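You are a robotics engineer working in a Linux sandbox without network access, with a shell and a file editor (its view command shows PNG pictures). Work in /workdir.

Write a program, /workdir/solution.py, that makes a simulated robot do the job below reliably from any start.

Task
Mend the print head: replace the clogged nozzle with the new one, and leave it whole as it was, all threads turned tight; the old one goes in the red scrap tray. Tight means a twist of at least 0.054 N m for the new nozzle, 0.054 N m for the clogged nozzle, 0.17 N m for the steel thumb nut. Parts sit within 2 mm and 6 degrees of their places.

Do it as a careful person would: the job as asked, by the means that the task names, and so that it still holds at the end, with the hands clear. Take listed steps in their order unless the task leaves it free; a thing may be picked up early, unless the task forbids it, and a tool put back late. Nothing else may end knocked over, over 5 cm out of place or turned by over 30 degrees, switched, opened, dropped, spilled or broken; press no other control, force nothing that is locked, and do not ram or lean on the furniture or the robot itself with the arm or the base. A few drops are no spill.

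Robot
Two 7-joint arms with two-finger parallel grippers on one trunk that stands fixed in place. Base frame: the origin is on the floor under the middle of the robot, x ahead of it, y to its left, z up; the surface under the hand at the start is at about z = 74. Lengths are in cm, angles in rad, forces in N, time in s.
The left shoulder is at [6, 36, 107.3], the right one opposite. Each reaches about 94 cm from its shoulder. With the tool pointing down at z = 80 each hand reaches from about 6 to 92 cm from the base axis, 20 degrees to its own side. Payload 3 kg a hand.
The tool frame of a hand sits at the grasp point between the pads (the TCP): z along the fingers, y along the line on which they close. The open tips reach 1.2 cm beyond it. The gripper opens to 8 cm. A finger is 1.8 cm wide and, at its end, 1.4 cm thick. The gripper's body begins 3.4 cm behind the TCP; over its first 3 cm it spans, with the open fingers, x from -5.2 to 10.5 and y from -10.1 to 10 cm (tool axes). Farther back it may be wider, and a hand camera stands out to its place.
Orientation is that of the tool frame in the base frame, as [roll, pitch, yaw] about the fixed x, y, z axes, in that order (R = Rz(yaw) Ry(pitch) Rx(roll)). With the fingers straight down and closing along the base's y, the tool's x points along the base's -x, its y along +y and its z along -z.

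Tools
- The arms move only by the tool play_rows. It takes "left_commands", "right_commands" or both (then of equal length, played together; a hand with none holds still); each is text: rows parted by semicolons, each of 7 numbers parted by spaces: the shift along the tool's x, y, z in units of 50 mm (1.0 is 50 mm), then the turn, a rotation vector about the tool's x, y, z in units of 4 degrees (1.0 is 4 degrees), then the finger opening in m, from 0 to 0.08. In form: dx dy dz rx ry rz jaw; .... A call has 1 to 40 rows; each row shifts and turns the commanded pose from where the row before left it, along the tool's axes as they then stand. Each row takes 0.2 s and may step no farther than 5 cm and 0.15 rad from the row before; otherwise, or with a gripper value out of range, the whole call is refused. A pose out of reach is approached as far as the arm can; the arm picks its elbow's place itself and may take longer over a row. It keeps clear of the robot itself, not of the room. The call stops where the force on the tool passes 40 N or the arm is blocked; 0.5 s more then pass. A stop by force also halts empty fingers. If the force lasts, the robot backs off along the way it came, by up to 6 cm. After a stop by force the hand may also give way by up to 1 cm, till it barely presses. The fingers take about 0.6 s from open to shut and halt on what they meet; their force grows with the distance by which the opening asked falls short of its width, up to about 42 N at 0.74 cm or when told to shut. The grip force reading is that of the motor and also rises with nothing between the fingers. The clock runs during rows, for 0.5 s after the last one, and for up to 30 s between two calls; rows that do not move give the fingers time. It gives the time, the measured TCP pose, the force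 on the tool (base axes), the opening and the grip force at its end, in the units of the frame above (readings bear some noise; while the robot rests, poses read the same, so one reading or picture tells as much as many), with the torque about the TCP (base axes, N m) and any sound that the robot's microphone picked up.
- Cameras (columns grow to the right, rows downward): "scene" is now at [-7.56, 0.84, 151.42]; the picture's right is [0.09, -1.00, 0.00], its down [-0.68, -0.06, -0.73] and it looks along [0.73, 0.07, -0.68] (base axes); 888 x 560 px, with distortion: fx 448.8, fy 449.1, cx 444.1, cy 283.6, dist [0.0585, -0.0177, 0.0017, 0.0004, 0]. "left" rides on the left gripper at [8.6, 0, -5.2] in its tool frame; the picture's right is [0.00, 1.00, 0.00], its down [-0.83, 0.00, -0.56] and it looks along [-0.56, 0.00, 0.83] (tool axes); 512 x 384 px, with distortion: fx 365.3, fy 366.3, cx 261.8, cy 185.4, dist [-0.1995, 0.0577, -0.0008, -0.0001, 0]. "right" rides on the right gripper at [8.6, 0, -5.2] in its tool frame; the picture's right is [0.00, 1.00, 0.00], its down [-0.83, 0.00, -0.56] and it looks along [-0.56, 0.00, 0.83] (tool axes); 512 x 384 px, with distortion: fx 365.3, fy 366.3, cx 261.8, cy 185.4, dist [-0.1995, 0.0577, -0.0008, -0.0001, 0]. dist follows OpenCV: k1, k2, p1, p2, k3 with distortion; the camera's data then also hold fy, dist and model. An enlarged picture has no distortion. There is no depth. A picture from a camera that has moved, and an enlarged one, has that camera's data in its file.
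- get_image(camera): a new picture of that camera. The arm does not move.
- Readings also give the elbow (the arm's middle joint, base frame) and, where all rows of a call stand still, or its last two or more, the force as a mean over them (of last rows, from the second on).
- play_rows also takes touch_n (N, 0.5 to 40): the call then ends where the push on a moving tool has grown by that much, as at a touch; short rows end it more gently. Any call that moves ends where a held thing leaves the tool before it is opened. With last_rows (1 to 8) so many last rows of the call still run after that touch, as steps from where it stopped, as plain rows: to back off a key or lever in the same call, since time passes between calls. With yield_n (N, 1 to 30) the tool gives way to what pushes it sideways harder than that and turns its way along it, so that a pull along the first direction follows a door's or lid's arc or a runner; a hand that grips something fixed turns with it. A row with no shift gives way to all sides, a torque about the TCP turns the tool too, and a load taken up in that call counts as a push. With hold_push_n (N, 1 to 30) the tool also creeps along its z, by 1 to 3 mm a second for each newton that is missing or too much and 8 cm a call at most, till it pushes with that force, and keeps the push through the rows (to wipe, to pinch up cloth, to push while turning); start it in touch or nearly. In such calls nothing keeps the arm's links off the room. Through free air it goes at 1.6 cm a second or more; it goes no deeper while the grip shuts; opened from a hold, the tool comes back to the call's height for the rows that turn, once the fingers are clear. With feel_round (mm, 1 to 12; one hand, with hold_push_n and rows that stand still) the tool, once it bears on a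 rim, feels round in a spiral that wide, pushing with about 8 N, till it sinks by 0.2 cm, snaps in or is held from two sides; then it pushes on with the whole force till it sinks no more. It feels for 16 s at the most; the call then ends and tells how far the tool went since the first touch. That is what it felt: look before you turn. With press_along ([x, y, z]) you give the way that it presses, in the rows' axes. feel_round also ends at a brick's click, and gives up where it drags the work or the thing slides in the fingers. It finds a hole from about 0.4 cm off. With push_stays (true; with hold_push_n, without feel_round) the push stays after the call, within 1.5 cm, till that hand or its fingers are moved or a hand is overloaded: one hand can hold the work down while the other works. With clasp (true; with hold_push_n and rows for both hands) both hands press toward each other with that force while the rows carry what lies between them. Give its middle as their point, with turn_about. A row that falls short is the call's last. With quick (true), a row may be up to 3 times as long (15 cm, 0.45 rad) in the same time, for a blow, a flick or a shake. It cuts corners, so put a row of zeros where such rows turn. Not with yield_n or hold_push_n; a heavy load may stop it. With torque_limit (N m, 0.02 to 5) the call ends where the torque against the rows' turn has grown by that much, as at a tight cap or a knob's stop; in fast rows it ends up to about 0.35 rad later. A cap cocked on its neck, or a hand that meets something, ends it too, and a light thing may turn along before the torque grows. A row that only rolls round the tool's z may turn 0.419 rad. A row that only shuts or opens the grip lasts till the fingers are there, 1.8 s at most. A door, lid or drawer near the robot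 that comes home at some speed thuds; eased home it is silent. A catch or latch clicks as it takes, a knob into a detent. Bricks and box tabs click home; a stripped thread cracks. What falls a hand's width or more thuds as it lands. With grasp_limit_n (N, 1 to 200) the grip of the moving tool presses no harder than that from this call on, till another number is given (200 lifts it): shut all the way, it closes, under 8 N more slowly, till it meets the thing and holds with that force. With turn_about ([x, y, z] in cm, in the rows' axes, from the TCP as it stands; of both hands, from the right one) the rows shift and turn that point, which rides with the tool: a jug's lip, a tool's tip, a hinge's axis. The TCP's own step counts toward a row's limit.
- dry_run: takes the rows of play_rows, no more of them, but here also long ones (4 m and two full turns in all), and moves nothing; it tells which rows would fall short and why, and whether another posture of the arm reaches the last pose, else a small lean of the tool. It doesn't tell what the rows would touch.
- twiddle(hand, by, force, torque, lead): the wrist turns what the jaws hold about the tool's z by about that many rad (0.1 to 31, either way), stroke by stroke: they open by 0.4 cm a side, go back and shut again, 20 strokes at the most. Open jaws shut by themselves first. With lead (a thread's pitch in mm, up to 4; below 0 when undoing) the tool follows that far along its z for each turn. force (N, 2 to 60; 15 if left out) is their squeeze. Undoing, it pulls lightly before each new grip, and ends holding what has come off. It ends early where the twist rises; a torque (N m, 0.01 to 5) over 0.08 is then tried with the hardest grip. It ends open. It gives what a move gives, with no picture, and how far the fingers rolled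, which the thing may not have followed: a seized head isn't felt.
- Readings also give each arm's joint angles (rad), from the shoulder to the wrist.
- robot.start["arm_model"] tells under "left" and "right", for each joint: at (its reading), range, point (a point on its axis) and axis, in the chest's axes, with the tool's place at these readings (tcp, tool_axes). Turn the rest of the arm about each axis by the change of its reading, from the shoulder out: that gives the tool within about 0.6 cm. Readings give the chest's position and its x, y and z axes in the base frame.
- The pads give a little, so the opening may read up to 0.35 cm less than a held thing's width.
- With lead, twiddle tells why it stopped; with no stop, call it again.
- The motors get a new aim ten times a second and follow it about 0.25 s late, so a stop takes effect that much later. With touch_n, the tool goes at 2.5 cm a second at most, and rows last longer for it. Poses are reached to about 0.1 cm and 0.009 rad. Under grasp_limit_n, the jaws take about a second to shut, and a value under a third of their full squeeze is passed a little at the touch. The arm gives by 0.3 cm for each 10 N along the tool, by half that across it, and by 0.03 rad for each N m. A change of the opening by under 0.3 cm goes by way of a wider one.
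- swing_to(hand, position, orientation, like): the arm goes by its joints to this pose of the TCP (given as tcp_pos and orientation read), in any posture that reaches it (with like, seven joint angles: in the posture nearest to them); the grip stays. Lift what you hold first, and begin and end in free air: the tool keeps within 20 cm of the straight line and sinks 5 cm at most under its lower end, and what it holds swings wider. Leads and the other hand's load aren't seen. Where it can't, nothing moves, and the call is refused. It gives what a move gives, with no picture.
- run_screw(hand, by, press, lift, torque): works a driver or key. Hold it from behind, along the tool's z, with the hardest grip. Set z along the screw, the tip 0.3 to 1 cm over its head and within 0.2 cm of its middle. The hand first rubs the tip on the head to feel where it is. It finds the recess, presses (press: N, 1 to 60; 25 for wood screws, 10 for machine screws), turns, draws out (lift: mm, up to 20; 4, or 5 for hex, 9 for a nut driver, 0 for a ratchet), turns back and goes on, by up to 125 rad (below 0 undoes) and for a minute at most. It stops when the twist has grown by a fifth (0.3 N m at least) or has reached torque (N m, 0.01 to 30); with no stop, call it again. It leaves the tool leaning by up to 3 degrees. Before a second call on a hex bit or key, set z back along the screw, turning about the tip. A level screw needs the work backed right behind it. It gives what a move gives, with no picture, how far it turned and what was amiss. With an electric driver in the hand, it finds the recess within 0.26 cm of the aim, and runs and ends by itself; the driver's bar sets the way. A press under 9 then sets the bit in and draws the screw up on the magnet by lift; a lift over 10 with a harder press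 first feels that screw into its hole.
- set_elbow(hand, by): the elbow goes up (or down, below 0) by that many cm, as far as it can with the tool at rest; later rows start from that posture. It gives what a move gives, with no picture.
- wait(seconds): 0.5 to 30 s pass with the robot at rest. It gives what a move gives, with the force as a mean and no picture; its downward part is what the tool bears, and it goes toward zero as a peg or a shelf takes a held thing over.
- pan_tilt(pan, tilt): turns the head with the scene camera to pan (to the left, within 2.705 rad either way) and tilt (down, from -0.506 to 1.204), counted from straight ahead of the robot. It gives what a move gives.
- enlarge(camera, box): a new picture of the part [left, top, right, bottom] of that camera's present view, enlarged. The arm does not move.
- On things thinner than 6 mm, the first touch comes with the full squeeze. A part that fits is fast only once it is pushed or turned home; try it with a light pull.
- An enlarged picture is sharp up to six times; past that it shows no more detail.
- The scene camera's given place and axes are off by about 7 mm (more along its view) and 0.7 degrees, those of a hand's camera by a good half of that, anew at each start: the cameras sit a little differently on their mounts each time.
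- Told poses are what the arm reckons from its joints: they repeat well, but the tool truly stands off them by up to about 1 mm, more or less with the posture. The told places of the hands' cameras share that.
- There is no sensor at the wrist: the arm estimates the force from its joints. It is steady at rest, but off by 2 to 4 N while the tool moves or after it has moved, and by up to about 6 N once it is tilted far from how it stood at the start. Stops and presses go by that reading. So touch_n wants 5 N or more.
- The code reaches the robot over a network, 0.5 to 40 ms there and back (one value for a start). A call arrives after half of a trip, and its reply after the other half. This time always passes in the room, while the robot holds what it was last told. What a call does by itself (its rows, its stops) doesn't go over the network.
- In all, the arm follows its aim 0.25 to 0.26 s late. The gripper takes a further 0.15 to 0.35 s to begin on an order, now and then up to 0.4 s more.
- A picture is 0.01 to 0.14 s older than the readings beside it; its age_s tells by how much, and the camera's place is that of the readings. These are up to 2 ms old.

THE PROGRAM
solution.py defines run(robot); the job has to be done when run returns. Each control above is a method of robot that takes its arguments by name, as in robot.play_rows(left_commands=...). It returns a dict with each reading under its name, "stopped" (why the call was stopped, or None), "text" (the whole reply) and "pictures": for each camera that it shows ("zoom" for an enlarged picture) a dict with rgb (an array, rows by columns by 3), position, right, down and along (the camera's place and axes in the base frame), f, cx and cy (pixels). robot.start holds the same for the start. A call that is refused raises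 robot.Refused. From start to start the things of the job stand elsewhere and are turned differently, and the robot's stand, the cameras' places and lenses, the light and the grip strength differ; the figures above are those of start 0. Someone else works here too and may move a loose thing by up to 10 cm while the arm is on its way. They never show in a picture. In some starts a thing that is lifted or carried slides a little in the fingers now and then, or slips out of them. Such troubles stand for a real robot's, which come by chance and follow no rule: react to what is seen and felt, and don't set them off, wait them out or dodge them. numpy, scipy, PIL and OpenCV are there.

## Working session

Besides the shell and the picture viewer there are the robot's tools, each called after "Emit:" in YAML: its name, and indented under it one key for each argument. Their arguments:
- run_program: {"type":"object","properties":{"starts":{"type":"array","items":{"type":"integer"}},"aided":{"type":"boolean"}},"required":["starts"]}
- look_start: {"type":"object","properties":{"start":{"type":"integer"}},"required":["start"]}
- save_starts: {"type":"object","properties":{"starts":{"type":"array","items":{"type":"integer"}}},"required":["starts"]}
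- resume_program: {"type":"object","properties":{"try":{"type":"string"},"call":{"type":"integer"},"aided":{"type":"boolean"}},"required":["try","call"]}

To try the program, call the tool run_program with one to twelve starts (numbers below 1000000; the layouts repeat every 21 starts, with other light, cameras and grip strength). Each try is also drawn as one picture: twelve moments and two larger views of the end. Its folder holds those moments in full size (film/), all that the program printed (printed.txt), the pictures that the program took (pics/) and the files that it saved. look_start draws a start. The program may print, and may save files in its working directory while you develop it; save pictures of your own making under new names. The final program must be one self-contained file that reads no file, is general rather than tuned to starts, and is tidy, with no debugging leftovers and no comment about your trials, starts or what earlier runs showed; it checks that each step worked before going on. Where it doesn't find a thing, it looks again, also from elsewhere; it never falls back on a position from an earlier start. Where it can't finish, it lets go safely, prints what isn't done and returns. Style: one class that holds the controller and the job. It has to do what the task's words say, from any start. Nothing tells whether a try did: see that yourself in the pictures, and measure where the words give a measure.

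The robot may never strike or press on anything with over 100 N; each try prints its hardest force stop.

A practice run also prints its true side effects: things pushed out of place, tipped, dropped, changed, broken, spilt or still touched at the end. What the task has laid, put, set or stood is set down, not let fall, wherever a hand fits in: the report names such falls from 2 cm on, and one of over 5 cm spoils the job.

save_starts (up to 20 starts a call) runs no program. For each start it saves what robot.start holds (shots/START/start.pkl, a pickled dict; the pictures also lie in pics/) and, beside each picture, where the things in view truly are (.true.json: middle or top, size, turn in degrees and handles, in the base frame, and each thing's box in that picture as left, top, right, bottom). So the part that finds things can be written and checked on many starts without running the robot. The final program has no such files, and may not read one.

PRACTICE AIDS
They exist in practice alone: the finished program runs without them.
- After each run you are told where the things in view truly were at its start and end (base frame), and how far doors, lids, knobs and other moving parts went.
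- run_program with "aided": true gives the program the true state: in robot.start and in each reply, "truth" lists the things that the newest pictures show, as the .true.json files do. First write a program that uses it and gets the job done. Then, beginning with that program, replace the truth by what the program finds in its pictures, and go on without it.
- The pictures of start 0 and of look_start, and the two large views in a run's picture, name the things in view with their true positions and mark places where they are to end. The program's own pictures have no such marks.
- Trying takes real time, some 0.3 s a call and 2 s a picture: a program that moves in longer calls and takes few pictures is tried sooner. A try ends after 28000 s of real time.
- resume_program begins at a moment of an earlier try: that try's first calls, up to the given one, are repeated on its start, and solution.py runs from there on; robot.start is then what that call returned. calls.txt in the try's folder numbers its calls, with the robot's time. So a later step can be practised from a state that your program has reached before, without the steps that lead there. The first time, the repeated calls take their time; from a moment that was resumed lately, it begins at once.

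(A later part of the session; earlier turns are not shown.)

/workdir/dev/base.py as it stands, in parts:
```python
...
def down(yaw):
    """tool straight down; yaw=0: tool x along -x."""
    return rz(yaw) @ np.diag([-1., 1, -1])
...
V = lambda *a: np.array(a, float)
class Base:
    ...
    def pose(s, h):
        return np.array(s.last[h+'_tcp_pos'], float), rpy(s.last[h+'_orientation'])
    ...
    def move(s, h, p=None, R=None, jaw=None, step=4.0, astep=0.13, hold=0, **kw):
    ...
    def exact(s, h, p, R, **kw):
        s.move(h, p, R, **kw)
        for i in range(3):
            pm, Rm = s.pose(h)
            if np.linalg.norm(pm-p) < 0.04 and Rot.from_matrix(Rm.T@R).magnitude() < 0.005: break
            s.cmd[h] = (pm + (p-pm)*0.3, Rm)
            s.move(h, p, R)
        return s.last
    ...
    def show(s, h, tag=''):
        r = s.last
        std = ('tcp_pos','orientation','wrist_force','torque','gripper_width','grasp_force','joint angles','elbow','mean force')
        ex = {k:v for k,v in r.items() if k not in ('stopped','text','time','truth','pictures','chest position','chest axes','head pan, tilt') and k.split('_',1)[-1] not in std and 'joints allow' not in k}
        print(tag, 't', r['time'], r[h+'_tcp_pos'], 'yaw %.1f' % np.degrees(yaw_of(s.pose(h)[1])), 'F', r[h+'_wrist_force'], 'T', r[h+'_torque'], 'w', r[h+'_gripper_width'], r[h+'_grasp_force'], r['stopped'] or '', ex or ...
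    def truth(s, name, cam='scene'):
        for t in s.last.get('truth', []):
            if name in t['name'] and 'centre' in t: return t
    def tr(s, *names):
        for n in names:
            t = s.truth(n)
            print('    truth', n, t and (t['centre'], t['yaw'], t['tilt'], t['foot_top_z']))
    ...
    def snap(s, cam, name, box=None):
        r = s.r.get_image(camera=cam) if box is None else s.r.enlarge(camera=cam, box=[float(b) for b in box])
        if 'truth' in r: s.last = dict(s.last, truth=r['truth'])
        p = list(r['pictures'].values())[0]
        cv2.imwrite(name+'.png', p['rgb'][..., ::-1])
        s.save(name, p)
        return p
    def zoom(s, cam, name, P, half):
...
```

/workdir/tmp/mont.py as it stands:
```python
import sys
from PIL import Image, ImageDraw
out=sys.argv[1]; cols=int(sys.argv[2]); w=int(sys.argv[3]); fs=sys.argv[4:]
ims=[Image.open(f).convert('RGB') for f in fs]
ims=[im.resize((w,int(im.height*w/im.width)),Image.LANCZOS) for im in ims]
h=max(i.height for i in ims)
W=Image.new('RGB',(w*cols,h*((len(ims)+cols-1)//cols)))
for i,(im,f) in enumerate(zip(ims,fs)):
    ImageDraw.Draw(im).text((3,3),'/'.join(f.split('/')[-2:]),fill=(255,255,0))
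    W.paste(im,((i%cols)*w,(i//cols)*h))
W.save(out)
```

```bash
cd /workdir; d=$(ls -d runs/* | tail -1); cat $d/printed.txt | cut -c1-200; tail -3 $d/calls.txt
```

```text
 t 6.3 [76.01, -8.99, 88.07] yaw 44.9 F [0.6, -0.3, 0.7] T [-0.07, -0.03, -0.06] w 3.12 0.0  
 t 7.6 [76.02, -9.01, 82.5] yaw 44.9 F [2.1, -0.3, 1.4] T [0.0, 0.14, 0.1] w 3.12 0.0  
    truth nut ([76.0, -9.0, 81.5], -90.0, 0, [80.6, 82.5])
shut t 8.8 [76.0, -8.98, 82.5] yaw 44.9 F [2.5, -1.1, -0.3] T [0.15, 0.3, 0.08] w 2.27 27.8  
turn t 9.5 [76.0, -8.98, 82.5] yaw 45.7 F [1.7, -1.1, -0.9] T [0.16, 0.15, 0.05] w 2.27 28.0  
turn t 10.2 [76.0, -8.98, 82.5] yaw 46.7 F [1.6, -0.7, -0.5] T [0.01, 0.26, 0.11] w 2.27 28.4  
turn t 10.9 [76.0, -8.98, 82.5] yaw 47.6 F [0.9, -0.8, -1.0] T [0.13, 0.22, 0.09] w 2.27 27.5  
turn t 11.7 [76.0, -8.98, 82.5] yaw 48.6 F [0.3, -0.6, -0.3] T [0.14, 0.1, 0.03] w 2.27 27.6  
turn t 12.4 [76.0, -8.98, 82.5] yaw 49.7 F [0.9, 0.5, -0.5] T [-0.01, 0.15, 0.03] w 2.27 28.0  
turn t 13.1 [76.0, -8.98, 82.5] yaw 50.7 F [2.5, 1.0, -0.9] T [-0.1, 0.28, 0.01] w 2.27 28.3  
turn t 13.8 [76.0, -8.98, 82.5] yaw 51.6 F [1.8, -0.6, 0.6] T [0.06, 0.27, 0.02] w 2.27 27.9  
turn t 14.5 [76.0, -8.98, 82.5] yaw 52.6 F [3.4, -2.2, -0.1] T [0.22, 0.32, 0.02] w 2.27 27.9  
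turned t 17.4 [76.0, -8.98, 82.52] yaw 135.0 F [1.2, 0.6, -0.6] T [-0.07, -0.05, 0.08] w 2.27 27.7  
pull t 18.5 [76.0, -8.98, 82.52] yaw 134.9 F [2.0, 0.9, -7.8] T [-0.08, -0.11, 0.05] w 2.27 28.2  
    truth nut ([76.0, -9.0, 81.6], 0.0, 0, [80.6, 82.5])
    truth duct ([76.4, -4.7, 81.2], -90.0, 0, [80.2, 82.2])
shut t 24.6 [76.02, -8.96, 82.59] yaw 45.0 F [2.2, -0.5, -1.2] T [0.17, 0.19, 0.05] w 2.27 27.7  
turned t 27.4 [75.98, -8.96, 82.61] yaw 134.9 F [2.1, 0.2, -1.0] T [-0.1, 0.13, 0.18] w 2.27 27.5  
pull t 28.5 [75.98, -8.96, 82.61] yaw 134.9 F [2.9, 0.3, -8.5] T [-0.05, 0.11, 0.15] w 2.27 27.5  
    truth nut ([76.0, -9.0, 81.6], 90.0, 0, [80.6, 82.5])
    truth duct ([76.4, -4.7, 81.2], -90.0, 0, [80.2, 82.2])
shut t 34.8 [76.03, -8.96, 82.64] yaw 44.9 F [0.7, -0.8, -0.5] T [-0.04, 0.14, 0.04] w 2.27 27.6  
turned t 37.7 [75.95, -8.96, 82.68] yaw 134.9 F [1.4, -0.2, -3.0] T [0.13, 0.08, 0.02] w 2.27 27.6  
pull t 38.8 [75.95, -8.96, 82.68] yaw 134.8 F [2.6, 0.7, -9.4] T [0.08, 0.09, 0.0] w 2.27 27.6  
    truth nut ([76.0, -9.0, 81.6], 180.0, 0, [80.7, 82.6])
    truth duct ([76.4, -4.7, 81.2], -90.0, 0, [80.2, 82.2])
shut t 44.7 [76.0, -8.98, 82.75] yaw 45.0 F [-0.2, 0.1, 0.3] T [0.08, -0.04, 0.05] w 2.27 27.2  
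turned t 47.5 [75.98, -8.98, 82.77] yaw 134.9 F [0.7, -0.3, -2.0] T [0.11, 0.02, 0.06] w 2.27 27.8  
pull t 48.6 [75.98, -8.98, 82.77] yaw 134.9 F [2.6, 1.0, -9.6] T [0.03, 0.07, 0.04] w 2.27 27.1  
    truth nut ([76.0, -9.0, 81.6], -90.0, 0, [80.7, 82.6])
    truth duct ([76.4, -4.7, 81.2], -90.0, 0, [80.2, 82.2])
shut t 54.9 [76.0, -8.96, 82.81] yaw 44.9 F [2.2, -1.9, -0.4] T [0.35, 0.14, 0.06] w 2.27 27.6  
turned t 57.0 [76.0, -8.96, 82.83] yaw 134.7 F [2.8, 1.4, -1.6] T [-0.01, 0.17, 0.07] w 2.27 27.5  
pull t 58.2 [76.0, -8.96, 82.83] yaw 134.7 F [3.2, 1.1, -6.8] T [-0.02, 0.22, 0.02] w 2.27 27.2  
    truth nut ([76.0, -9.0, 81.6], -1.0, 0, [80.7, 82.6])
    truth duct ([76.4, -4.7, 81.2], -90.0, 0, [80.2, 82.2])
shut t 64.9 [75.98, -8.98, 82.91] yaw 45.1 F [0.7, 0.1, -2.0] T [-0.04, 0.15, -0.06] w 2.27 27.0  
turned t 67.7 [76.0, -8.98, 82.94] yaw 134.7 F [2.8, 1.1, -2.2] T [-0.04, 0.26, -0.03] w 2.27 27.1  
pull t 68.8 [76.0, -8.98, 82.94] yaw 134.7 F [2.7, 1.5, -7.4] T [-0.06, 0.15, -0.01] w 2.27 26.8  
    truth nut ([76.0, -9.0, 81.7], 89.0, 0, [80.7, 82.6])
    truth duct ([76.4, -4.7, 81.2], -90.0, 0, [80.2, 82.2])
shut t 75.0 [76.02, -8.94, 83.03] yaw 44.8 F [1.2, 0.5, -1.3] T [-0.01, 0.12, -0.16] w 2.27 27.2  
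turned t 77.1 [75.94, -8.95, 83.02] yaw 134.8 F [2.6, -2.3, -2.3] T [0.3, 0.17, 0.16] w 2.27 26.8  
pull t 78.2 [75.94, -8.95, 83.02] yaw 134.7 F [3.6, -1.6, -7.0] T [0.32, 0.17, 0.11] w 2.27 27.6  
    truth nut ([76.0, -9.0, 81.7], 179.0, 0, [80.7, 82.6])
    truth duct ([76.4, -4.7, 81.2], -90.0, 0, [80.2, 82.2])
shut t 83.3 [76.01, -9.0, 83.08] yaw 44.9 F [1.0, 1.1, -0.5] T [-0.11, 0.04, -0.05] w 2.27 27.7  
turned t 85.5 [75.96, -8.99, 83.11] yaw 134.7 F [3.1, 0.4, 0.0] T [-0.06, 0.17, -0.09] w 2.27 27.1  
pull t 86.6 [75.96, -8.99, 83.11] yaw 134.8 F [3.8, 0.4, -5.1] T [-0.03, 0.11, -0.11] w 2.27 26.9  
    truth nut ([76.0, -9.0, 81.7], -91.0, 0, [80.8, 82.7])
    truth duct ([76.4, -4.7, 81.2], -90.0, 0, [80.2, 82.2])
shut t 93.5 [75.99, -9.01, 83.1] yaw 44.9 F [0.5, -0.1, -1.6] T [0.05, 0.03, -0.01] w 2.27 27.4  
turned t 95.6 [76.01, -9.01, 83.13] yaw 135.0 F [3.4, 1.6, -4.5] T [-0.09, 0.2, 0.05] w 2.27 27.5  
pull t 96.8 [76.01, -9.01, 83.13] yaw 134.8 F [4.3, 2.5, -10.3] T [-0.15, 0.3, 0.16] w 2.27 27.4  
    truth nut ([76.0, -9.0, 81.7], -1.0, 0, [80.8, 82.7])
    truth duct ([76.4, -4.7, 81.2], -90.0, 0, [80.2, 82.2])
shut t 103.5 [76.0, -8.99, 83.21] yaw 45.0 F [2.0, 1.8, -1.6] T [0.01, 0.27, -0.04] w 2.27 27.5  
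turned t 106.4 [75.98, -8.98, 83.23] yaw 134.7 F [1.6, 1.1, -2.6] T [-0.04, 0.02, 0.01] w 2.27 27.0  
pull t 107.5 [75.98, -8.98, 83.23] yaw 134.6 F [3.2, 2.2, -9.3] T [-0.15, 0.11, -0.01] w 2.27 27.0  
    truth nut ([76.0, -9.0, 81.7], 88.0, 0, [80.8, 82.7])
    truth duct ([76.4, -4.7, 81.2], -90.0, 0, [80.2, 82.2])
shut t 113.3 [75.95, -9.0, 83.32] yaw 44.6 F [1.7, -0.7, -1.9] T [0.25, 0.24, -0.08] w 2.24 26.8  
turned t 116.2 [76.01, -9.02, 83.34] yaw 134.8 F [1.1, 0.7, -2.0] T [-0.01, -0.03, 0.05] w 2.24 27.0  
pull t 117.3 [76.01, -9.02, 83.34] yaw 134.7 F [1.6, 0.7, -7.4] T [0.04, -0.01, 0.02] w 2.24 26.4  
    truth nut ([76.0, -9.0, 81.8], 179.0, 0, [80.8, 82.7])
    truth duct ([76.4, -4.7, 81.2], -90.0, 0, [80.2, 82.2])
shut t 123.6 [76.01, -8.95, 83.45] yaw 44.9 F [-0.1, -1.0, -1.9] T [0.1, -0.19, -0.18] w 2.24 27.1  
turned t 125.8 [75.96, -8.94, 83.46] yaw 135.0 F [-0.2, -0.1, -2.4] T [0.08, -0.14, -0.15] w 2.24 27.4  
pull t 126.9 [75.96, -8.94, 83.46] yaw 134.9 F [0.8, 0.3, -7.9] T [0.06, -0.12, -0.12] w 2.24 27.5  
    truth nut ([76.0, -9.0, 81.8], -91.0, 0, [80.8, 82.7])
    truth duct ([76.4, -4.7, 81.2], -90.0, 0, [80.2, 82.2])
shut t 131.8 [75.98, -8.99, 83.46] yaw 44.8 F [0.4, -0.9, 0.1] T [0.17, 0.06, 0.1] w 2.24 27.6  
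turned t 134.6 [75.97, -8.96, 83.51] yaw 134.8 F [3.1, -0.4, -1.8] T [0.04, 0.24, -0.03] w 2.24 27.4  
pull t 135.7 [75.97, -8.96, 83.51] yaw 134.8 F [3.9, 0.6, -9.2] T [0.01, 0.22, 0.02] w 2.24 27.2  
    truth nut ([76.0, -9.0, 81.8], -1.0, 0, [80.9, 82.8])
    truth duct ([76.4, -4.7, 81.2], -90.0, 0, [80.2, 82.2])
shut t 142.6 [76.02, -8.97, 83.59] yaw 45.1 F [0.7, 1.1, -1.1] T [0.0, 0.06, -0.09] w 2.24 27.6  
turned t 144.8 [75.99, -8.96, 83.61] yaw 134.8 F [1.8, -0.9, -0.1] T [0.08, 0.06, -0.05] w 2.24 27.3  
pull t 145.9 [75.99, -8.96, 83.61] yaw 134.8 F [2.9, -0.3, -4.8] T [0.06, 0.11, -0.04] w 2.24 27.0  
    truth nut ([76.0, -9.0, 81.8], 89.0, 0, [80.9, 82.8])
    truth duct ([76.4, -4.7, 81.2], -90.0, 0, [80.2, 82.2])
shut t 150.9 [76.01, -8.95, 83.6] yaw 44.7 F [0.0, -0.1, -1.0] T [0.17, -0.02, -0.1] w 2.24 27.0  
turned t 153.7 [75.96, -8.98, 83.63] yaw 134.7 F [3.2, -0.9, -3.0] T [0.06, 0.22, 0.09] w 2.24 26.8  
pull t 154.8 [75.96, -8.98, 83.63] yaw 134.7 F [3.1, -0.8, -8.6] T [0.08, 0.23, 0.09] w 2.24 27.2  
    truth nut ([76.0, -9.0, 81.8], 179.0, 0, [80.9, 82.8])
    truth duct ([76.4, -4.7, 81.2], -90.0, 0, [80.2, 82.2])
shut t 160.9 [76.02, -8.94, 83.69] yaw 44.6 F [2.6, -0.1, -0.2] T [-0.01, 0.14, 0.08] w 2.24 27.6  
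turned t 163.8 [75.96, -8.97, 83.71] yaw 134.8 F [0.9, -1.2, -3.2] T [0.2, -0.05, 0.05] w 2.24 28.2  
pull t 164.9 [75.96, -8.97, 83.71] yaw 134.8 F [1.5, -0.7, -8.8] T [0.16, -0.03, 0.06] w 2.24 27.9  
    truth nut ([76.0, -9.0, 81.9], -91.0, 0, [80.9, 82.8])
    truth duct ([76.4, -4.7, 81.2], -90.0, 0, [80.2, 82.2])
shut t 171.4 [75.98, -8.99, 83.81] yaw 45.0 F [1.4, -1.1, -1.4] T [0.26, 0.18, 0.02] w 2.24 27.3  
turned t 173.5 [75.98, -8.99, 83.83] yaw 135.0 F [1.8, -0.9, -1.1] T [0.08, 0.14, 0.02] w 2.24 27.5  
pull t 174.8 [75.99, -8.95, 84.15] yaw 134.8 F [0.7, -0.7, -1.6] T [0.06, -0.03, 0.06] w 0.22 0.0 stopped in row 3 (right hand): the held thing left the tool; the commanded pose is now the measured on
    truth nut ([76.0, -9.0, 81.9], -1.0, 0, [80.9, 82.8])
    truth duct ([76.4, -4.7, 81.2], -90.0, 0, [80.2, 82.2])
pull2 t 176.0 [76.02, -8.96, 84.04] yaw 134.8 F [-1.4, -1.3, 5.4] T [0.07, 0.06, 0.1] w 0.0 30.6  
shut t 181.1 [76.0, -8.99, 83.14] yaw 45.1 F [0.5, 0.1, -0.6] T [0.01, 0.0, 0.04] w 2.27 27.9  
turned t 183.2 [75.98, -8.98, 83.16] yaw 134.9 F [3.1, -0.1, -1.7] T [0.0, 0.09, 0.03] w 2.27 27.6  
pull t 184.3 [75.98, -8.99, 83.16] yaw 134.9 F [3.3, 0.4, -7.0] T [0.02, 0.07, 0.08] w 2.27 27.9  
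    truth nut ([76.0, -9.0, 81.9], 89.0, 0, [81.0, 82.9])
    truth duct ([76.4, -4.7, 81.2], -90.0, 0, [80.2, 82.2])
shut t 190.5 [75.95, -9.03, 83.19] yaw 45.1 F [0.7, 1.0, -1.0] T [-0.12, 0.01, 0.06] w 2.27 27.1  
turned t 192.6 [76.03, -9.01, 83.22] yaw 135.1 F [5.5, -0.9, -1.1] T [0.13, 0.17, -0.04] w 2.27 27.4  
pull t 193.7 [76.03, -9.01, 83.22] yaw 135.1 F [6.9, 0.4, -4.3] T [0.09, 0.16, -0.01] w 2.27 26.7  
    truth nut ([76.0, -9.0, 81.9], 180.0, 0, [81.0, 82.9])
    truth duct ([76.4, -4.7, 81.2], -90.0, 0, [80.2, 82.2])
shut t 199.0 [76.0, -8.96, 83.35] yaw 45.0 F [2.1, -0.3, 2.0] T [-0.04, 0.2, -0.03] w 2.27 27.6  
turned t 201.1 [75.98, -8.96, 83.38] yaw 135.0 F [2.0, -2.4, -0.1] T [0.12, 0.15, -0.05] w 2.27 27.2  
pull t 202.2 [75.98, -8.96, 83.38] yaw 135.1 F [3.7, -1.5, -6.0] T [0.14, 0.24, 0.02] w 2.27 28.3  
    truth nut ([76.0, -9.0, 81.9], -90.0, 0, [81.0, 82.9])
    truth duct ([76.4, -4.7, 81.2], -90.0, 0, [80.2, 82.2])
shut t 207.4 [75.99, -8.98, 83.4] yaw 45.0 F [2.3, -1.2, -2.8] T [0.08, -0.01, -0.07] w 2.27 27.2  
turned t 209.6 [75.99, -8.98, 83.42] yaw 135.1 F [1.6, 1.3, -1.0] T [0.04, 0.11, -0.04] w 2.27 27.7  
pull t 210.7 [75.99, -8.98, 83.42] yaw 135.0 F [2.4, 1.2, -6.3] T [0.05, 0.12, 0.04] w 2.27 27.5  
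    truth nut ([76.0, -9.0, 82.0], 0.0, 0, [81.0, 82.9])
    truth duct ([76.4, -4.7, 81.2], -90.0, 0, [80.2, 82.2])
shut t 215.4 [75.95, -9.0, 83.47] yaw 45.2 F [2.9, 0.8, -2.7] T [-0.05, 0.17, -0.1] w 2.27 28.1  
turned t 217.5 [76.01, -9.0, 83.49] yaw 134.9 F [2.4, -0.2, -0.9] T [0.03, 0.11, -0.01] w 2.27 27.5  
pull t 218.6 [76.02, -9.01, 83.51] yaw 134.8 F [1.9, -0.2, -6.0] T [0.07, 0.02, -0.01] w 2.27 27.4  
    truth nut ([76.0, -9.0, 82.0], 90.0, 0, [81.0, 82.9])
    truth duct ([76.4, -4.7, 81.2], -90.0, 0, [80.2, 82.2])
shut t 225.2 [75.96, -9.0, 83.55] yaw 44.9 F [1.8, -0.6, -2.0] T [0.07, 0.2, 0.02] w 2.24 27.2  
turned t 227.3 [76.03, -9.0, 83.57] yaw 135.0 F [3.0, 2.0, 0.2] T [-0.16, 0.22, 0.13] w 2.24 27.2  
pull t 228.4 [76.03, -9.0, 83.57] yaw 134.8 F [3.4, 1.6, -5.3] T [-0.1, 0.26, 0.13] w 2.24 26.7  
    truth nut ([76.0, -9.0, 82.0], 180.0, 0, [81.1, 83.0])
    truth duct ([76.4, -4.7, 81.2], -90.0, 0, [80.2, 82.2])
shut t 234.8 [76.02, -8.97, 83.64] yaw 44.8 F [0.8, 0.3, -0.9] T [-0.04, 0.03, -0.13] w 2.24 27.1  
turned t 236.9 [75.98, -8.97, 83.67] yaw 135.2 F [1.3, -1.4, -0.6] T [0.18, 0.07, 0.16] w 2.24 26.9  
pull t 238.1 [75.98, -8.97, 83.67] yaw 135.1 F [2.2, -0.5, -5.3] T [0.08, 0.13, 0.11] w 2.24 27.3  
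    truth nut ([76.0, -9.0, 82.0], -90.0, 0, [81.1, 83.0])
    truth duct ([76.4, -4.7, 81.2], -90.0, 0, [80.2, 82.2])
 t 243.0 [75.99, -9.04, 85.75] yaw 45.0 F [1.2, 1.3, -1.4] T [-0.18, 0.15, -0.18] w 3.14 0.1  
    truth nut ([76.0, -9.0, 82.0], -90.0, 0, [81.1, 83.0])
185 243.0 s play_rows
186 243.0 s get_image
187 243.0 s enlarge
```

```bash
cd /workdir; cat > dev/e5.py <<'E'
def run(robot):
    b = Base(robot); h='right'
    N = V(76,-9,0); D=np.radians
    z = 82.9
    b.exact(h, N+V(0,0,z), down(D(45)), step=1.5, jaw=0.031)
    for i in range(24):
        b.move(h, jaw=0, grasp_limit_n=30)
        b.move(h, N+V(0,0,z+0.02), down(D(135)), astep=0.2)
        z0 = b.pose(h)[0][2]; f0=b.last[h+'_wrist_force'][2]
        b.move(h, N+V(0,0,z+0.2), hold=2)
        dz = b.pose(h)[0][2]-z0
        t=b.truth('nut')
        print(i, '%.2f %.2f'%(z0,dz), f0, b.last[h+'_wrist_force'][2], t and (t['yaw'], t['foot_top_z']))
        if dz > 0.1:
            b.move(h, N+V(0,0,z+0.4), hold=2); b.show(h, 'pull2')
            if b.pose(h)[0][2]-z0 > 0.28: break
        z += 0.02
        b.move(h, N+V(0,0,z))
        b.move(h, jaw=0.031)
        b.move(h, R=down(D(45)), astep=0.3)
    b.move(h, N+V(0,0,z+1), down(D(90)), step=0.5); b.show(h)
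    b.snap(h, 'b0'); b.tr('nut')
    b.zoom(h, 'b1', N+V(0,0,82), 3)
    b.move(h, N+V(0,0,z+3)); b.zoom(h, 'b2', N+V(0,0,82), 3)
    b.move(h, V(64,-9,z+3), down(0)); b.zoom(h, 'b3', V(64,-9,z+2.5), 3)
    b.move(h, V(64,-9,77)); b.move(h, V(64,-9,75), touch_n=5); b.show(h); b.tr('nut')
    b.move(h, jaw=0.04); b.move(h, V(64,-9,80)); b.zoom(h,'b4', V(64,-9,75), 3); b.tr('nut')
    b.move(h, V(68,-7,88)); b.move(h, V(72,-6,87)); b.zoom(h,'b5', V(76,-6,80), 7)
E
cat dev/base.py dev/e5.py > solution.py
```

```text
(no output)
```

Emit:
resume_program:
  try: "runs/007_start3"
  call: 186
  aided: true

```text
start 3: the program crashed; ended at 264 s after 18 calls; force stops 0; side effects: none; picture: runs/008_start3/film.png
truly, at the start (base frame, cm): cooling duct middle [76.4, -4.8, 81.2], turned -90.0 degrees; new nozzle middle [71.4, -13.8, 76.0], turned 158.0 degrees; silicone heater cover middle [76.0, -4.0, 80.7], turned -90.0 degrees; steel thumb nut middle [76.0, -9.0, 81.5], turned -90.0 degrees; clogged nozzle middle [76.0, -4.0, 80.4], turned -90.0 degrees; red scrap tray top [77.0, 11.5, 74.4], turned -90.0 degrees; printed plant pot middle [65.0, -34.0, 76.4], turned -90.0 degrees; printed impeller middle [65.0, -43.0, 75.3], turned -70.0 degrees; shipping label middle [84.2, -39.3, 81.5], turned -45.0 degrees; red scrap tray middle [77.0, 11.5, 75.2], turned -90.0 degrees; label feeder middle [86.1, -37.4, 77.7], turned -45.0 degrees
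truly, at the end (base frame, cm): cooling duct middle [76.4, -4.7, 81.2], turned -90.0 degrees; new nozzle middle [71.4, -13.8, 76.0], turned 158.0 degrees; silicone heater cover middle [76.0, -4.0, 80.7], turned -90.0 degrees; steel thumb nut middle [76.0, -9.0, 82.0], turned 46.0 degrees; clogged nozzle middle [76.0, -4.0, 80.4], turned -90.0 degrees; red scrap tray top [77.0, 11.5, 74.4], turned -90.0 degrees; printed plant pot middle [65.0, -34.0, 76.4], turned -90.0 degrees; red scrap tray middle [77.0, 11.5, 75.2], turned -90.0 degrees; printed impeller middle [65.0, -43.0, 75.3], turned -70.0 degrees; shipping label middle [84.2, -39.3, 81.5], turned -45.0 degrees; label feeder middle [86.1, -37.4, 77.7], turned -45.0 degrees; leaflet middle [102.3, -1.4, 87.3], turned -88.0 degrees
0 82.93 0.06 -1.3 -2.9 (0.0, [81.2, 83.1])
1 82.85 0.18 -1.4 -3.5 (90.0, [81.3, 83.2])
pull2 t 258.0 [76.0, -9.02, 83.23] yaw 134.9 F [1.4, 0.9, -2.1] T [-0.01, 0.11, -0.04] w 2.28 27.4  
 t 259.9 [76.0, -9.01, 83.48] yaw 90.0 F [4.3, 0.7, -11.2] T [0.08, 0.16, 0.0] w 2.27 27.5  
    truth nut ([76.0, -9.0, 82.0], 47.0, 0, [81.1, 83.0])
Traceback (most recent call last):
  File "solution.py", line 110, in run
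    b.move(h, V(64,-9,z+3), down(0)); b.zoom(h, 'b3', V(64,-9,z+2.5), 3)
                                      ~~~~~~^^^^^^^^^^^^^^^^^^^^^^^^^^^^
  File "solution.py", line 85, in zoom
    return s.snap(cam, name, [u-w, v-w*.7, u+w, v+w*.7])
           ~~~~~~^^^^^^^^^^^^^^^^^^^^^^^^^^^^^^^^^^^^^^^
  File "solution.py", line 70, in snap
    r = s.r.get_image(camera=cam) if box is None else s.r.enlarge(camera=cam, box=[float(b) for b in box])
                                                      ~~~~~~~~~~~^^^^^^^^^^^^^^^^^^^^^^^^^^^^^^^^^^^^^^^^^
Refused: 413.0100489390378 is not a number from 0 to 384
```

```bash
cd /workdir; python3 - <<'E'
s=open('dev/base.py').read()
s=s.replace("        return s.snap(cam, name, [u-w, v-w*.7, u+w, v+w*.7])","""        W, H = (888, 560) if cam == 'scene' else (512, 384)
        w = min(w, W/2); hh = w*H/W; u = np.clip(u, w, W-w); v = np.clip(v, hh, H-hh)
        return s.snap(cam, name, [max(0,u-w), max(0,v-hh), min(W,u+w), min(H,v+hh)])""")
open('dev/base.py','w').write(s)
s=open('dev/e5.py').read()
s=s.replace("b.move(h, N+V(0,0,z+1), down(D(90)), step=0.5); b.show(h)","b.move(h, N+V(0,0,z+1.2), step=0.3); b.show(h)")
s+="""    # duct
    C = V(76,-4,0)
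    b.exact(h, C+V(0,0,87), down(D(90)), jaw=0.065); b.zoom(h,'b6', C+V(0,-1,81), 6)
    b.exact(h, C+V(0,0,87), down(D(45)), jaw=0.06)
    b.exact(h, C+V(0,0,81.9), down(D(45)), step=1); b.show(h); b.snap(h,'b7')
    b.move(h, jaw=0, grasp_limit_n=20); b.show(h); b.tr('duct')
    b.move(h, C+V(0,0,82.4), step=0.1); b.show(h); b.tr('duct')
    b.move(h, C+V(0,0,85), step=0.5); b.show(h); b.tr('duct'); b.snap(h,'b8')
"""
open('dev/e5.py','w').write(s)
E
cat dev/base.py dev/e5.py > solution.py
```

```text
(no output)
```

Emit:
resume_program:
  try: "runs/007_start3"
  call: 186
  aided: true

```text
start 3: the program ran to its end; ended at 281 s after 39 calls; force stops 0; side effects: head duct is still touched; picture: runs/009_start3/film.png
truly, at the start (base frame, cm): cooling duct middle [76.4, -4.8, 81.2], turned -90.0 degrees; new nozzle middle [71.4, -13.8, 76.0], turned 158.0 degrees; silicone heater cover middle [76.0, -4.0, 80.7], turned -90.0 degrees; steel thumb nut middle [76.0, -9.0, 81.5], turned -90.0 degrees; clogged nozzle middle [76.0, -4.0, 80.4], turned -90.0 degrees; red scrap tray top [77.0, 11.5, 74.4], turned -90.0 degrees; printed plant pot middle [65.0, -34.0, 76.4], turned -90.0 degrees; printed impeller middle [65.0, -43.0, 75.3], turned -70.0 degrees; shipping label middle [84.2, -39.3, 81.5], turned -45.0 degrees; red scrap tray middle [77.0, 11.5, 75.2], turned -90.0 degrees; label feeder middle [86.1, -37.4, 77.7], turned -45.0 degrees
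truly, at the end (base frame, cm): cooling duct middle [76.5, -4.7, 84.3], turned -89.0 degrees; new nozzle middle [71.4, -13.8, 76.0], turned 158.0 degrees; silicone heater cover middle [76.0, -4.0, 80.7], turned -90.0 degrees; steel thumb nut middle [64.0, -9.0, 74.9], turned -135.0 degrees; clogged nozzle middle [76.0, -4.0, 80.4], turned -90.0 degrees; red scrap tray top [77.0, 11.5, 74.4], turned -90.0 degrees; red scrap tray middle [77.0, 11.5, 75.2], turned -90.0 degrees; leaflet middle [102.3, -1.4, 87.3], turned -88.0 degrees; printed plant pot middle [65.0, -34.0, 76.4], turned -90.0 degrees; label feeder middle [86.1, -37.4, 77.7], turned -45.0 degrees; printed impeller middle [65.0, -43.0, 75.3], turned -70.0 degrees
0 82.91 0.11 -3.4 -3.5 (0.0, [81.2, 83.1])
pull2 t 250.3 [76.02, -8.96, 83.26] yaw 134.9 F [0.6, 0.4, -2.1] T [-0.08, -0.02, -0.17] w 2.29 28.0  
 t 251.4 [76.03, -8.97, 84.15] yaw 134.9 F [1.1, 0.9, -3.1] T [-0.06, 0.09, -0.29] w 2.29 28.0  
    truth nut ([76.1, -9.0, 83.3], 0.0, 0, [82.3, 84.2])
 t 259.1 [64.01, -8.96, 75.82] yaw -0.3 F [2.0, -0.2, 0.2] T [0.08, 0.22, 0.03] w 2.28 27.4 stopped in row 1 (right hand): the force on the tool changed by as much as was asked; the commanded pose now lies on the row's line, as far along as the tool got {'stopped in row 1 (right hand)': "the force on the tool changed by as much as was asked; the commanded pose now lies on the row's line, as far along as the tool got"}
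    truth nut ([64.0, -9.0, 75.0], -135.0, 0, [74.0, 75.9])
    truth nut ([64.0, -9.0, 74.9], -135.0, 0, [74.0, 75.9])
 t 276.4 [76.02, -3.94, 81.92] yaw 45.2 F [1.9, 0.6, -2.2] T [-0.03, 0.23, 0.11] w 5.98 0.0  
 t 278.2 [75.97, -3.96, 81.94] yaw 45.1 F [3.6, 1.2, -0.3] T [-0.12, 0.28, -0.1] w 4.18 19.0  
    truth duct ([76.5, -4.7, 81.2], -89.0, 0, [80.2, 82.2])
 t 279.7 [75.99, -3.96, 82.41] yaw 45.1 F [2.0, -1.7, -2.8] T [0.14, 0.3, -0.13] w 4.18 19.4  
    truth duct ([76.5, -4.7, 81.7], -89.0, 0, [80.7, 82.7])
 t 281.4 [75.99, -3.97, 85.03] yaw 45.1 F [3.2, -1.0, -2.2] T [0.06, 0.21, -0.08] w 4.18 19.5  
    truth duct ([76.5, -4.7, 84.3], -89.0, 0, [83.3, 85.3])
```

```bash
cd /workdir; d=$(ls -d runs/* | tail -1); cd $d; tail -1 calls.txt; python3 ../../tmp/mont.py ../../tmp/m.png 3 512 b?.png
```

```text
225 281.4 s get_image
```

View /workdir/tmp/m.png

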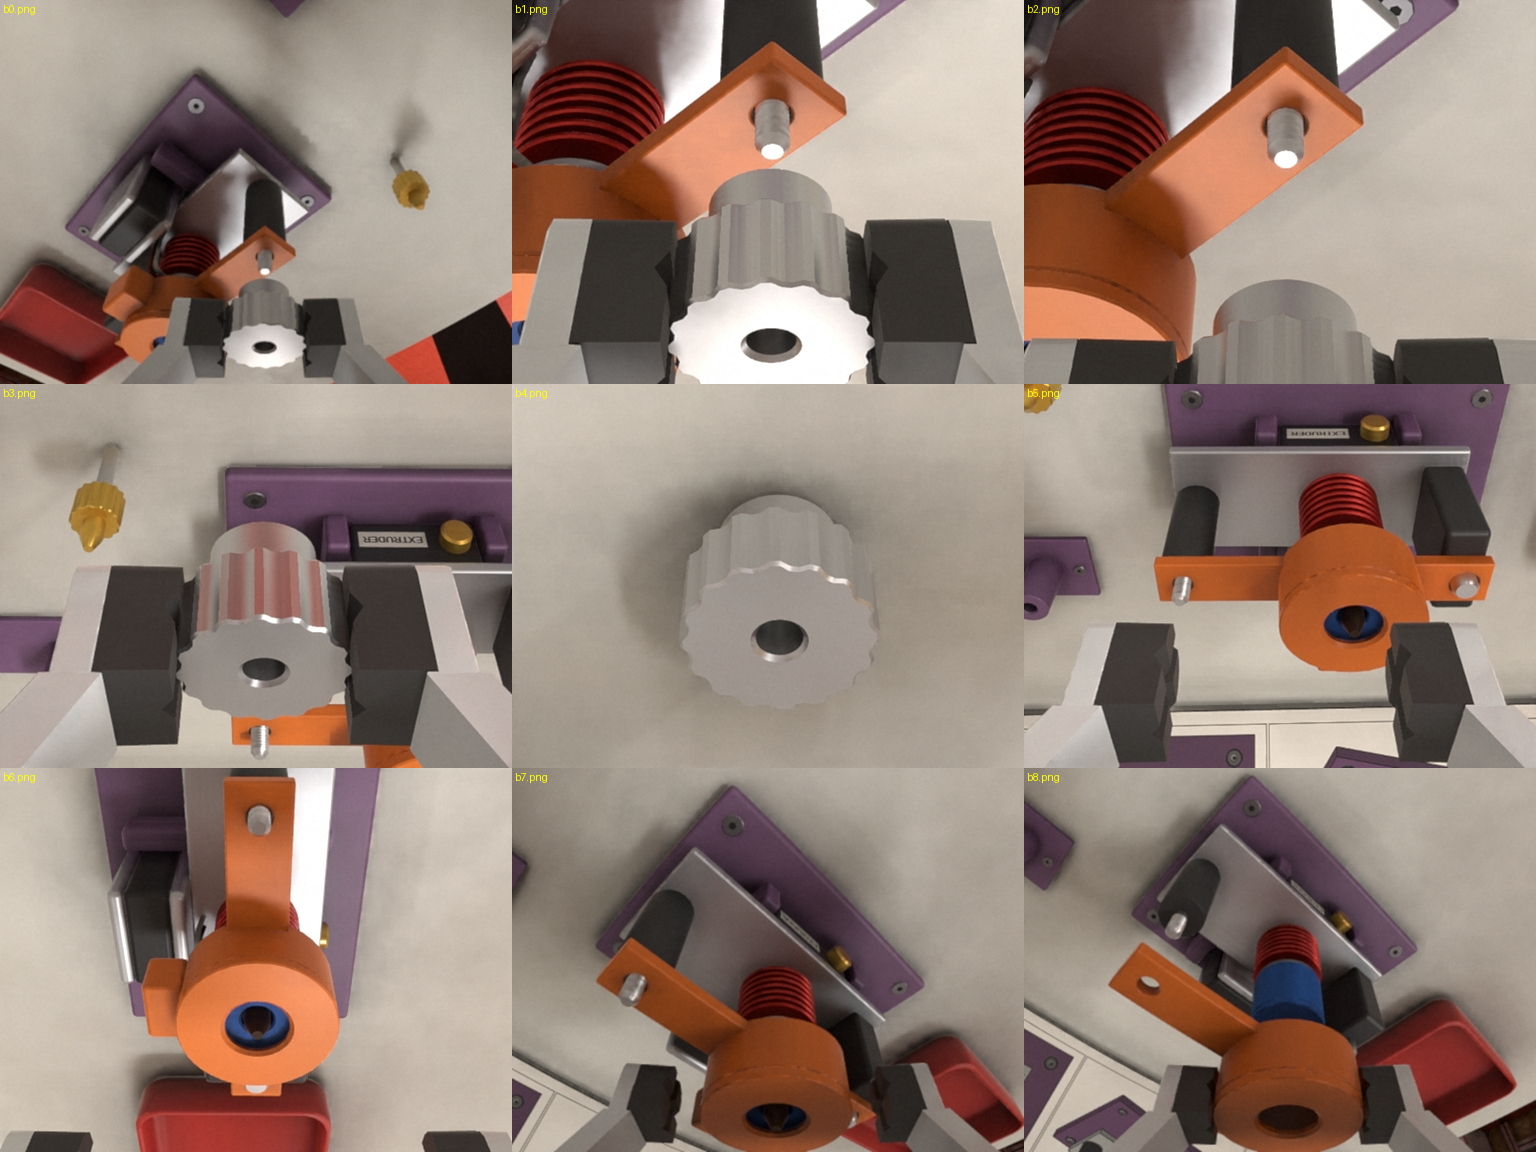

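```bash
cd /workdir; cat > dev/e6.py <<'E'
def run(robot):
    b = Base(robot); h='right'; D=np.radians
    C = V(76,-4,0)
    b.move(h, V(63,0,85)); b.move(h, V(63,0,77)); b.move(h, V(63,0,75), touch_n=5); b.show(h); b.tr('duct')
    b.move(h, jaw=0.06); b.move(h, V(63,0,84)); b.zoom(h,'b0', V(63,0,75), 6); b.tr('duct')
    b.move(h, V(63,0,87), down(0), jaw=0.08)
    b.exact(h, C+V(-2,0,86), down(0)); b.zoom(h,'b1', C+V(0,-1,80), 6.5)
    b.exact(h, C+V(0,0,86), down(D(90)), jaw=0.04); b.zoom(h,'b2', C+V(0,0,81), 3)
    b.exact(h, C+V(0,0,81.5), down(D(90)), step=1); b.show(h)
    b.move(h, jaw=0, grasp_limit_n=15); b.show(h); b.tr('cover')
    for dz in (.15,.3,.45,.6,.9,1.3,2):
        b.move(h, C+V(0,0,81.5+dz), step=0.1,hold=2); b.show(h); b.tr('cover')
    b.move(h, C+V(0,0,85), step=0.5); b.zoom(h,'b3', C+V(0,0,83), 3.5)
    b.move(h, V(65,-15,85), down(0)); b.move(h, V(65,-15,77.5)); b.move(h, V(65,-15,75), touch_n=5); b.show(h); b.tr('cover')
    b.move(h, jaw=0.05); b.move(h, V(65,-15,86)); b.zoom(h,'b4', V(65,-15,75), 3); b.tr('cover')
    b.exact(h, C+V(0,0,85), down(D(0)), jaw=0.05); b.zoom(h,'b5', C+V(0,0,81), 2.5)
    b.exact(h, C+V(0,0,85), down(D(45)), jaw=0.023)
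    z=81.7
    b.exact(h, C+V(0,0,z), down(D(45)), step=1); b.zoom(h,'b6', C+V(0,0,81), 2.5)
    for i in range(30):
        b.move(h, jaw=0, grasp_limit_n=25)
        if i==0: b.show(h)
        b.move(h, C+V(0,0,z+0.025), down(D(135)), astep=0.2)
        z0 = b.pose(h)[0][2]; f0=b.last[h+'_wrist_force'][2]
        b.move(h, C+V(0,0,z+0.2), hold=2)
        dz = b.pose(h)[0][2]-z0
        t=b.truth('clogged')
        print(i, '%.2f %.2f'%(z0,dz), f0, b.last[h+'_wrist_force'][2], t and (t['yaw'], t['foot_top_z']))
        if dz > 0.1:
            b.move(h, C+V(0,0,z+0.4), hold=2); b.show(h, 'pull2')
            if b.pose(h)[0][2]-z0 > 0.28: break
        z += 0.025
        b.move(h, C+V(0,0,z))
        b.move(h, jaw=0.023)
        b.move(h, R=down(D(45)), astep=0.3)
    b.move(h, C+V(0,0,z+3), step=0.3); b.show(h); b.tr('clogged')
    b.zoom(h,'b7', C+V(0,0,82.5), 3.5)
    b.move(h, C+V(0,0,z+7), step=1); b.zoom(h,'b8', C+V(0,0,80.5), 2.5)
E
cat dev/base.py dev/e6.py > solution.py
```

```text
(no output)
```

Emit:
resume_program:
  try: "runs/009_start3"
  call: 225
  aided: true

```text
start 3: the program ran to its end; ended at 508 s after 177 calls; force stops 0; side effects: head clogged is still touched; picture: runs/010_start3/film.png
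truly, at the start (base frame, cm): cooling duct middle [76.4, -4.8, 81.2], turned -90.0 degrees; new nozzle middle [71.4, -13.8, 76.0], turned 158.0 degrees; silicone heater cover middle [76.0, -4.0, 80.7], turned -90.0 degrees; steel thumb nut middle [76.0, -9.0, 81.5], turned -90.0 degrees; clogged nozzle middle [76.0, -4.0, 80.4], turned -90.0 degrees; red scrap tray top [77.0, 11.5, 74.4], turned -90.0 degrees; printed plant pot middle [65.0, -34.0, 76.4], turned -90.0 degrees; printed impeller middle [65.0, -43.0, 75.3], turned -70.0 degrees; shipping label middle [84.2, -39.3, 81.5], turned -45.0 degrees; red scrap tray middle [77.0, 11.5, 75.2], turned -90.0 degrees; label feeder middle [86.1, -37.4, 77.7], turned -45.0 degrees
truly, at the end (base frame, cm): cooling duct middle [63.4, -0.5, 75.0], turned -89.0 degrees; new nozzle middle [71.4, -13.8, 76.0], turned 158.0 degrees; silicone heater cover middle [64.9, -14.9, 75.1], turned 180.0 degrees; steel thumb nut middle [64.0, -9.0, 74.9], turned -135.0 degrees; clogged nozzle middle [76.0, -4.1, 87.7], turned -92.0 degrees; red scrap tray top [77.0, 11.5, 74.4], turned -90.0 degrees; red scrap tray middle [77.0, 11.5, 75.2], turned -90.0 degrees; leaflet middle [102.3, -1.4, 87.3], turned -88.0 degrees; printed plant pot middle [65.0, -34.0, 76.4], turned -90.0 degrees; label feeder middle [86.1, -37.4, 77.7], turned -45.0 degrees; shipping label middle [84.2, -39.3, 81.5], turned -45.0 degrees; printed impeller middle [65.0, -43.0, 75.3], turned -70.0 degrees
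truly, parts that move: small shipping carton left bottom flap turns from 90 (shut) to 0 (open) degrees: 0 at the start, 0 to 0 on the way, 0 at the end; small shipping carton left wall turns from 90 (shut) to 0 (open) degrees: 2 at the start, 2 to 2 on the way, 2 at the end
 81.1], -90.0, 0, [79.9, 82.2])
 t 309.4 [75.97, -3.96, 82.14] yaw 89.9 F [2.2, -0.1, -2.3] T [0.03, 0.16, -0.06] w 2.58 12.3  
    truth cover ([76.0, -4.0, 81.2], -90.0, 0, [80.1, 82.4])
 t 311.2 [75.94, -3.95, 82.45] yaw 89.9 F [1.1, -1.3, -0.9] T [0.07, 0.01, -0.02] w 2.58 12.1  
    truth cover ([76.0, -4.0, 81.5], -90.0, 0, [80.4, 82.7])
 t 312.9 [75.91, -3.93, 82.87] yaw 89.9 F [0.3, -1.0, -1.8] T [0.08, -0.05, -0.05] w 2.58 11.9  
    truth cover ([75.9, -4.0, 82.0], -90.0, 0, [80.8, 83.1])
 t 315.4 [75.91, -3.98, 83.6] yaw 89.9 F [2.0, -0.2, -0.9] T [-0.04, 0.11, 0.02] w 2.58 12.2  
    truth cover ([75.9, -4.0, 82.7], -90.0, 0, [81.6, 83.9])
 t 323.2 [64.98, -14.9, 76.02] yaw -0.1 F [1.2, 0.4, -2.4] T [-0.12, 0.08, 0.03] w 2.58 11.1 stopped in row 1 (right hand): the force on the tool changed by as much as was asked; the commanded pose now lies on the row's line, as far along as the tool got {'stopped in row 1 (right hand)': "the force on the tool changed by as much as was asked; the commanded pose now lies on the row's line, as far along as the tool got"}
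    truth cover ([64.9, -14.9, 75.2], 180.0, 0, [74.0, 76.3])
    truth cover ([64.9, -14.9, 75.1], 180.0, 0, [74.0, 76.3])
 t 336.4 [75.97, -3.99, 81.72] yaw 44.9 F [1.4, -1.2, -2.1] T [0.2, 0.07, -0.08] w 1.37 24.4  
0 81.75 0.00 -0.9 -3.6 (1.0, [78.4, 82.4])
1 81.77 0.00 -0.1 -2.7 (89.0, [78.5, 82.5])
2 81.77 0.00 -1.1 -3.9 (180.0, [78.5, 82.5])
3 81.79 0.00 -2.1 -3.7 (-91.0, [78.5, 82.5])
4 81.70 0.00 0.9 -4.9 (-90.0, [78.5, 82.5])
5 81.79 0.00 -0.2 -4.4 (0.0, [78.5, 82.5])
6 81.75 0.00 0.2 -3.1 (90.0, [78.6, 82.6])
7 81.77 0.00 -1.0 -3.3 (-180.0, [78.6, 82.6])
8 81.79 0.00 1.6 -3.3 (-90.0, [78.6, 82.6])
9 81.82 0.00 2.1 -3.4 (0.0, [78.6, 82.6])
10 81.79 0.00 -0.5 -5.3 (89.0, [78.7, 82.7])
11 81.80 0.01 0.7 -3.8 (179.0, [78.7, 82.7])
12 81.77 0.00 -2.0 -5.4 (-93.0, [78.7, 82.7])
13 81.77 0.00 1.5 -4.0 (-3.0, [78.7, 82.7])
14 81.75 0.00 0.1 -2.8 (85.0, [78.8, 82.8])
15 81.75 0.00 -0.2 -2.6 (175.0, [78.8, 82.8])
16 81.76 0.00 0.4 -2.3 (-95.0, [78.8, 82.8])
17 81.75 0.10 -1.9 -3.3 (-5.0, [78.9, 82.9])
18 81.77 0.08 -2.2 -1.6 (85.0, [78.9, 82.9])
19 81.78 0.07 -2.0 -2.2 (176.0, [78.9, 82.9])
20 81.73 0.12 -1.9 -2.0 (-92.0, [78.9, 82.9])
pull2 t 504.5 [75.97, -3.98, 82.03] yaw 134.8 F [2.6, 0.1, -2.9] T [-0.04, 0.38, -0.19] w 1.42 23.1  
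 t 506.9 [75.96, -3.98, 84.76] yaw 134.8 F [1.0, 0.9, -0.6] T [-0.12, 0.19, -0.09] w 1.42 22.8  
    truth clogged ([76.0, -4.0, 83.8], -92.0, 1, [81.8, 85.8])
```

```bash
cd /workdir; d=$(ls -d runs/* | tail -1); cd $d; tail -1 calls.txt; cut -c1-130 printed.txt | head -28; python3 ../../tmp/mont.py ../../tmp/m.png 3 512 b?.png
```

```text
402 508.2 s enlarge
 t 285.3 [63.07, 0.08, 75.72] yaw 45.2 F [2.0, -1.3, -0.8] T [0.0, 0.17, 0.13] w 4.16 18.8 stopped in row 1 (right hand): the forc
    truth duct ([63.5, -0.7, 75.0], -89.0, 0, [74.0, 76.0])
    truth duct ([63.4, -0.5, 75.0], -89.0, 0, [74.0, 76.0])
 t 301.8 [76.01, -3.96, 81.56] yaw 89.9 F [3.5, 1.4, -2.6] T [-0.13, 0.25, 0.03] w 3.96 0.1  
 t 303.7 [76.0, -3.96, 81.55] yaw 89.9 F [3.9, 0.6, -2.5] T [-0.09, 0.29, 0.0] w 2.58 12.1  
    truth cover ([76.0, -4.0, 80.7], -90.0, 0, [79.5, 81.8])
 t 305.0 [76.0, -3.96, 81.55] yaw 89.9 F [4.0, 0.9, -4.8] T [-0.09, 0.26, 0.02] w 2.58 11.7  
    truth cover ([76.0, -4.0, 80.7], -90.0, 0, [79.5, 81.8])
 t 306.3 [76.0, -3.95, 81.89] yaw 89.9 F [2.7, -0.7, -2.8] T [0.06, 0.17, 0.02] w 2.58 12.0  {'heard': 'pop'}
    truth cover ([76.0, -4.0, 81.0], -90.0, 0, [79.8, 82.1])
 t 308.1 [75.98, -3.96, 81.99] yaw 89.9 F [1.4, -0.9, -2.1] T [0.13, 0.05, -0.01] w 2.58 11.9  
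    truth cover ([76.0, -4.0, 81.1], -90.0, 0, [79.9, 82.2])
 t 309.4 [75.97, -3.96, 82.14] yaw 89.9 F [2.2, -0.1, -2.3] T [0.03, 0.16, -0.06] w 2.58 12.3  
    truth cover ([76.0, -4.0, 81.2], -90.0, 0, [80.1, 82.4])
 t 311.2 [75.94, -3.95, 82.45] yaw 89.9 F [1.1, -1.3, -0.9] T [0.07, 0.01, -0.02] w 2.58 12.1  
    truth cover ([76.0, -4.0, 81.5], -90.0, 0, [80.4, 82.7])
 t 312.9 [75.91, -3.93, 82.87] yaw 89.9 F [0.3, -1.0, -1.8] T [0.08, -0.05, -0.05] w 2.58 11.9  
    truth cover ([75.9, -4.0, 82.0], -90.0, 0, [80.8, 83.1])
 t 315.4 [75.91, -3.98, 83.6] yaw 89.9 F [2.0, -0.2, -0.9] T [-0.04, 0.11, 0.02] w 2.58 12.2  
    truth cover ([75.9, -4.0, 82.7], -90.0, 0, [81.6, 83.9])
 t 323.2 [64.98, -14.9, 76.02] yaw -0.1 F [1.2, 0.4, -2.4] T [-0.12, 0.08, 0.03] w 2.58 11.1 stopped in row 1 (right hand): the fo
    truth cover ([64.9, -14.9, 75.2], 180.0, 0, [74.0, 76.3])
    truth cover ([64.9, -14.9, 75.1], 180.0, 0, [74.0, 76.3])
 t 336.4 [75.97, -3.99, 81.72] yaw 44.9 F [1.4, -1.2, -2.1] T [0.2, 0.07, -0.08] w 1.37 24.4  
0 81.75 0.00 -0.9 -3.6 (1.0, [78.4, 82.4])
1 81.77 0.00 -0.1 -2.7 (89.0, [78.5, 82.5])
2 81.77 0.00 -1.1 -3.9 (180.0, [78.5, 82.5])
3 81.79 0.00 -2.1 -3.7 (-91.0, [78.5, 82.5])
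```

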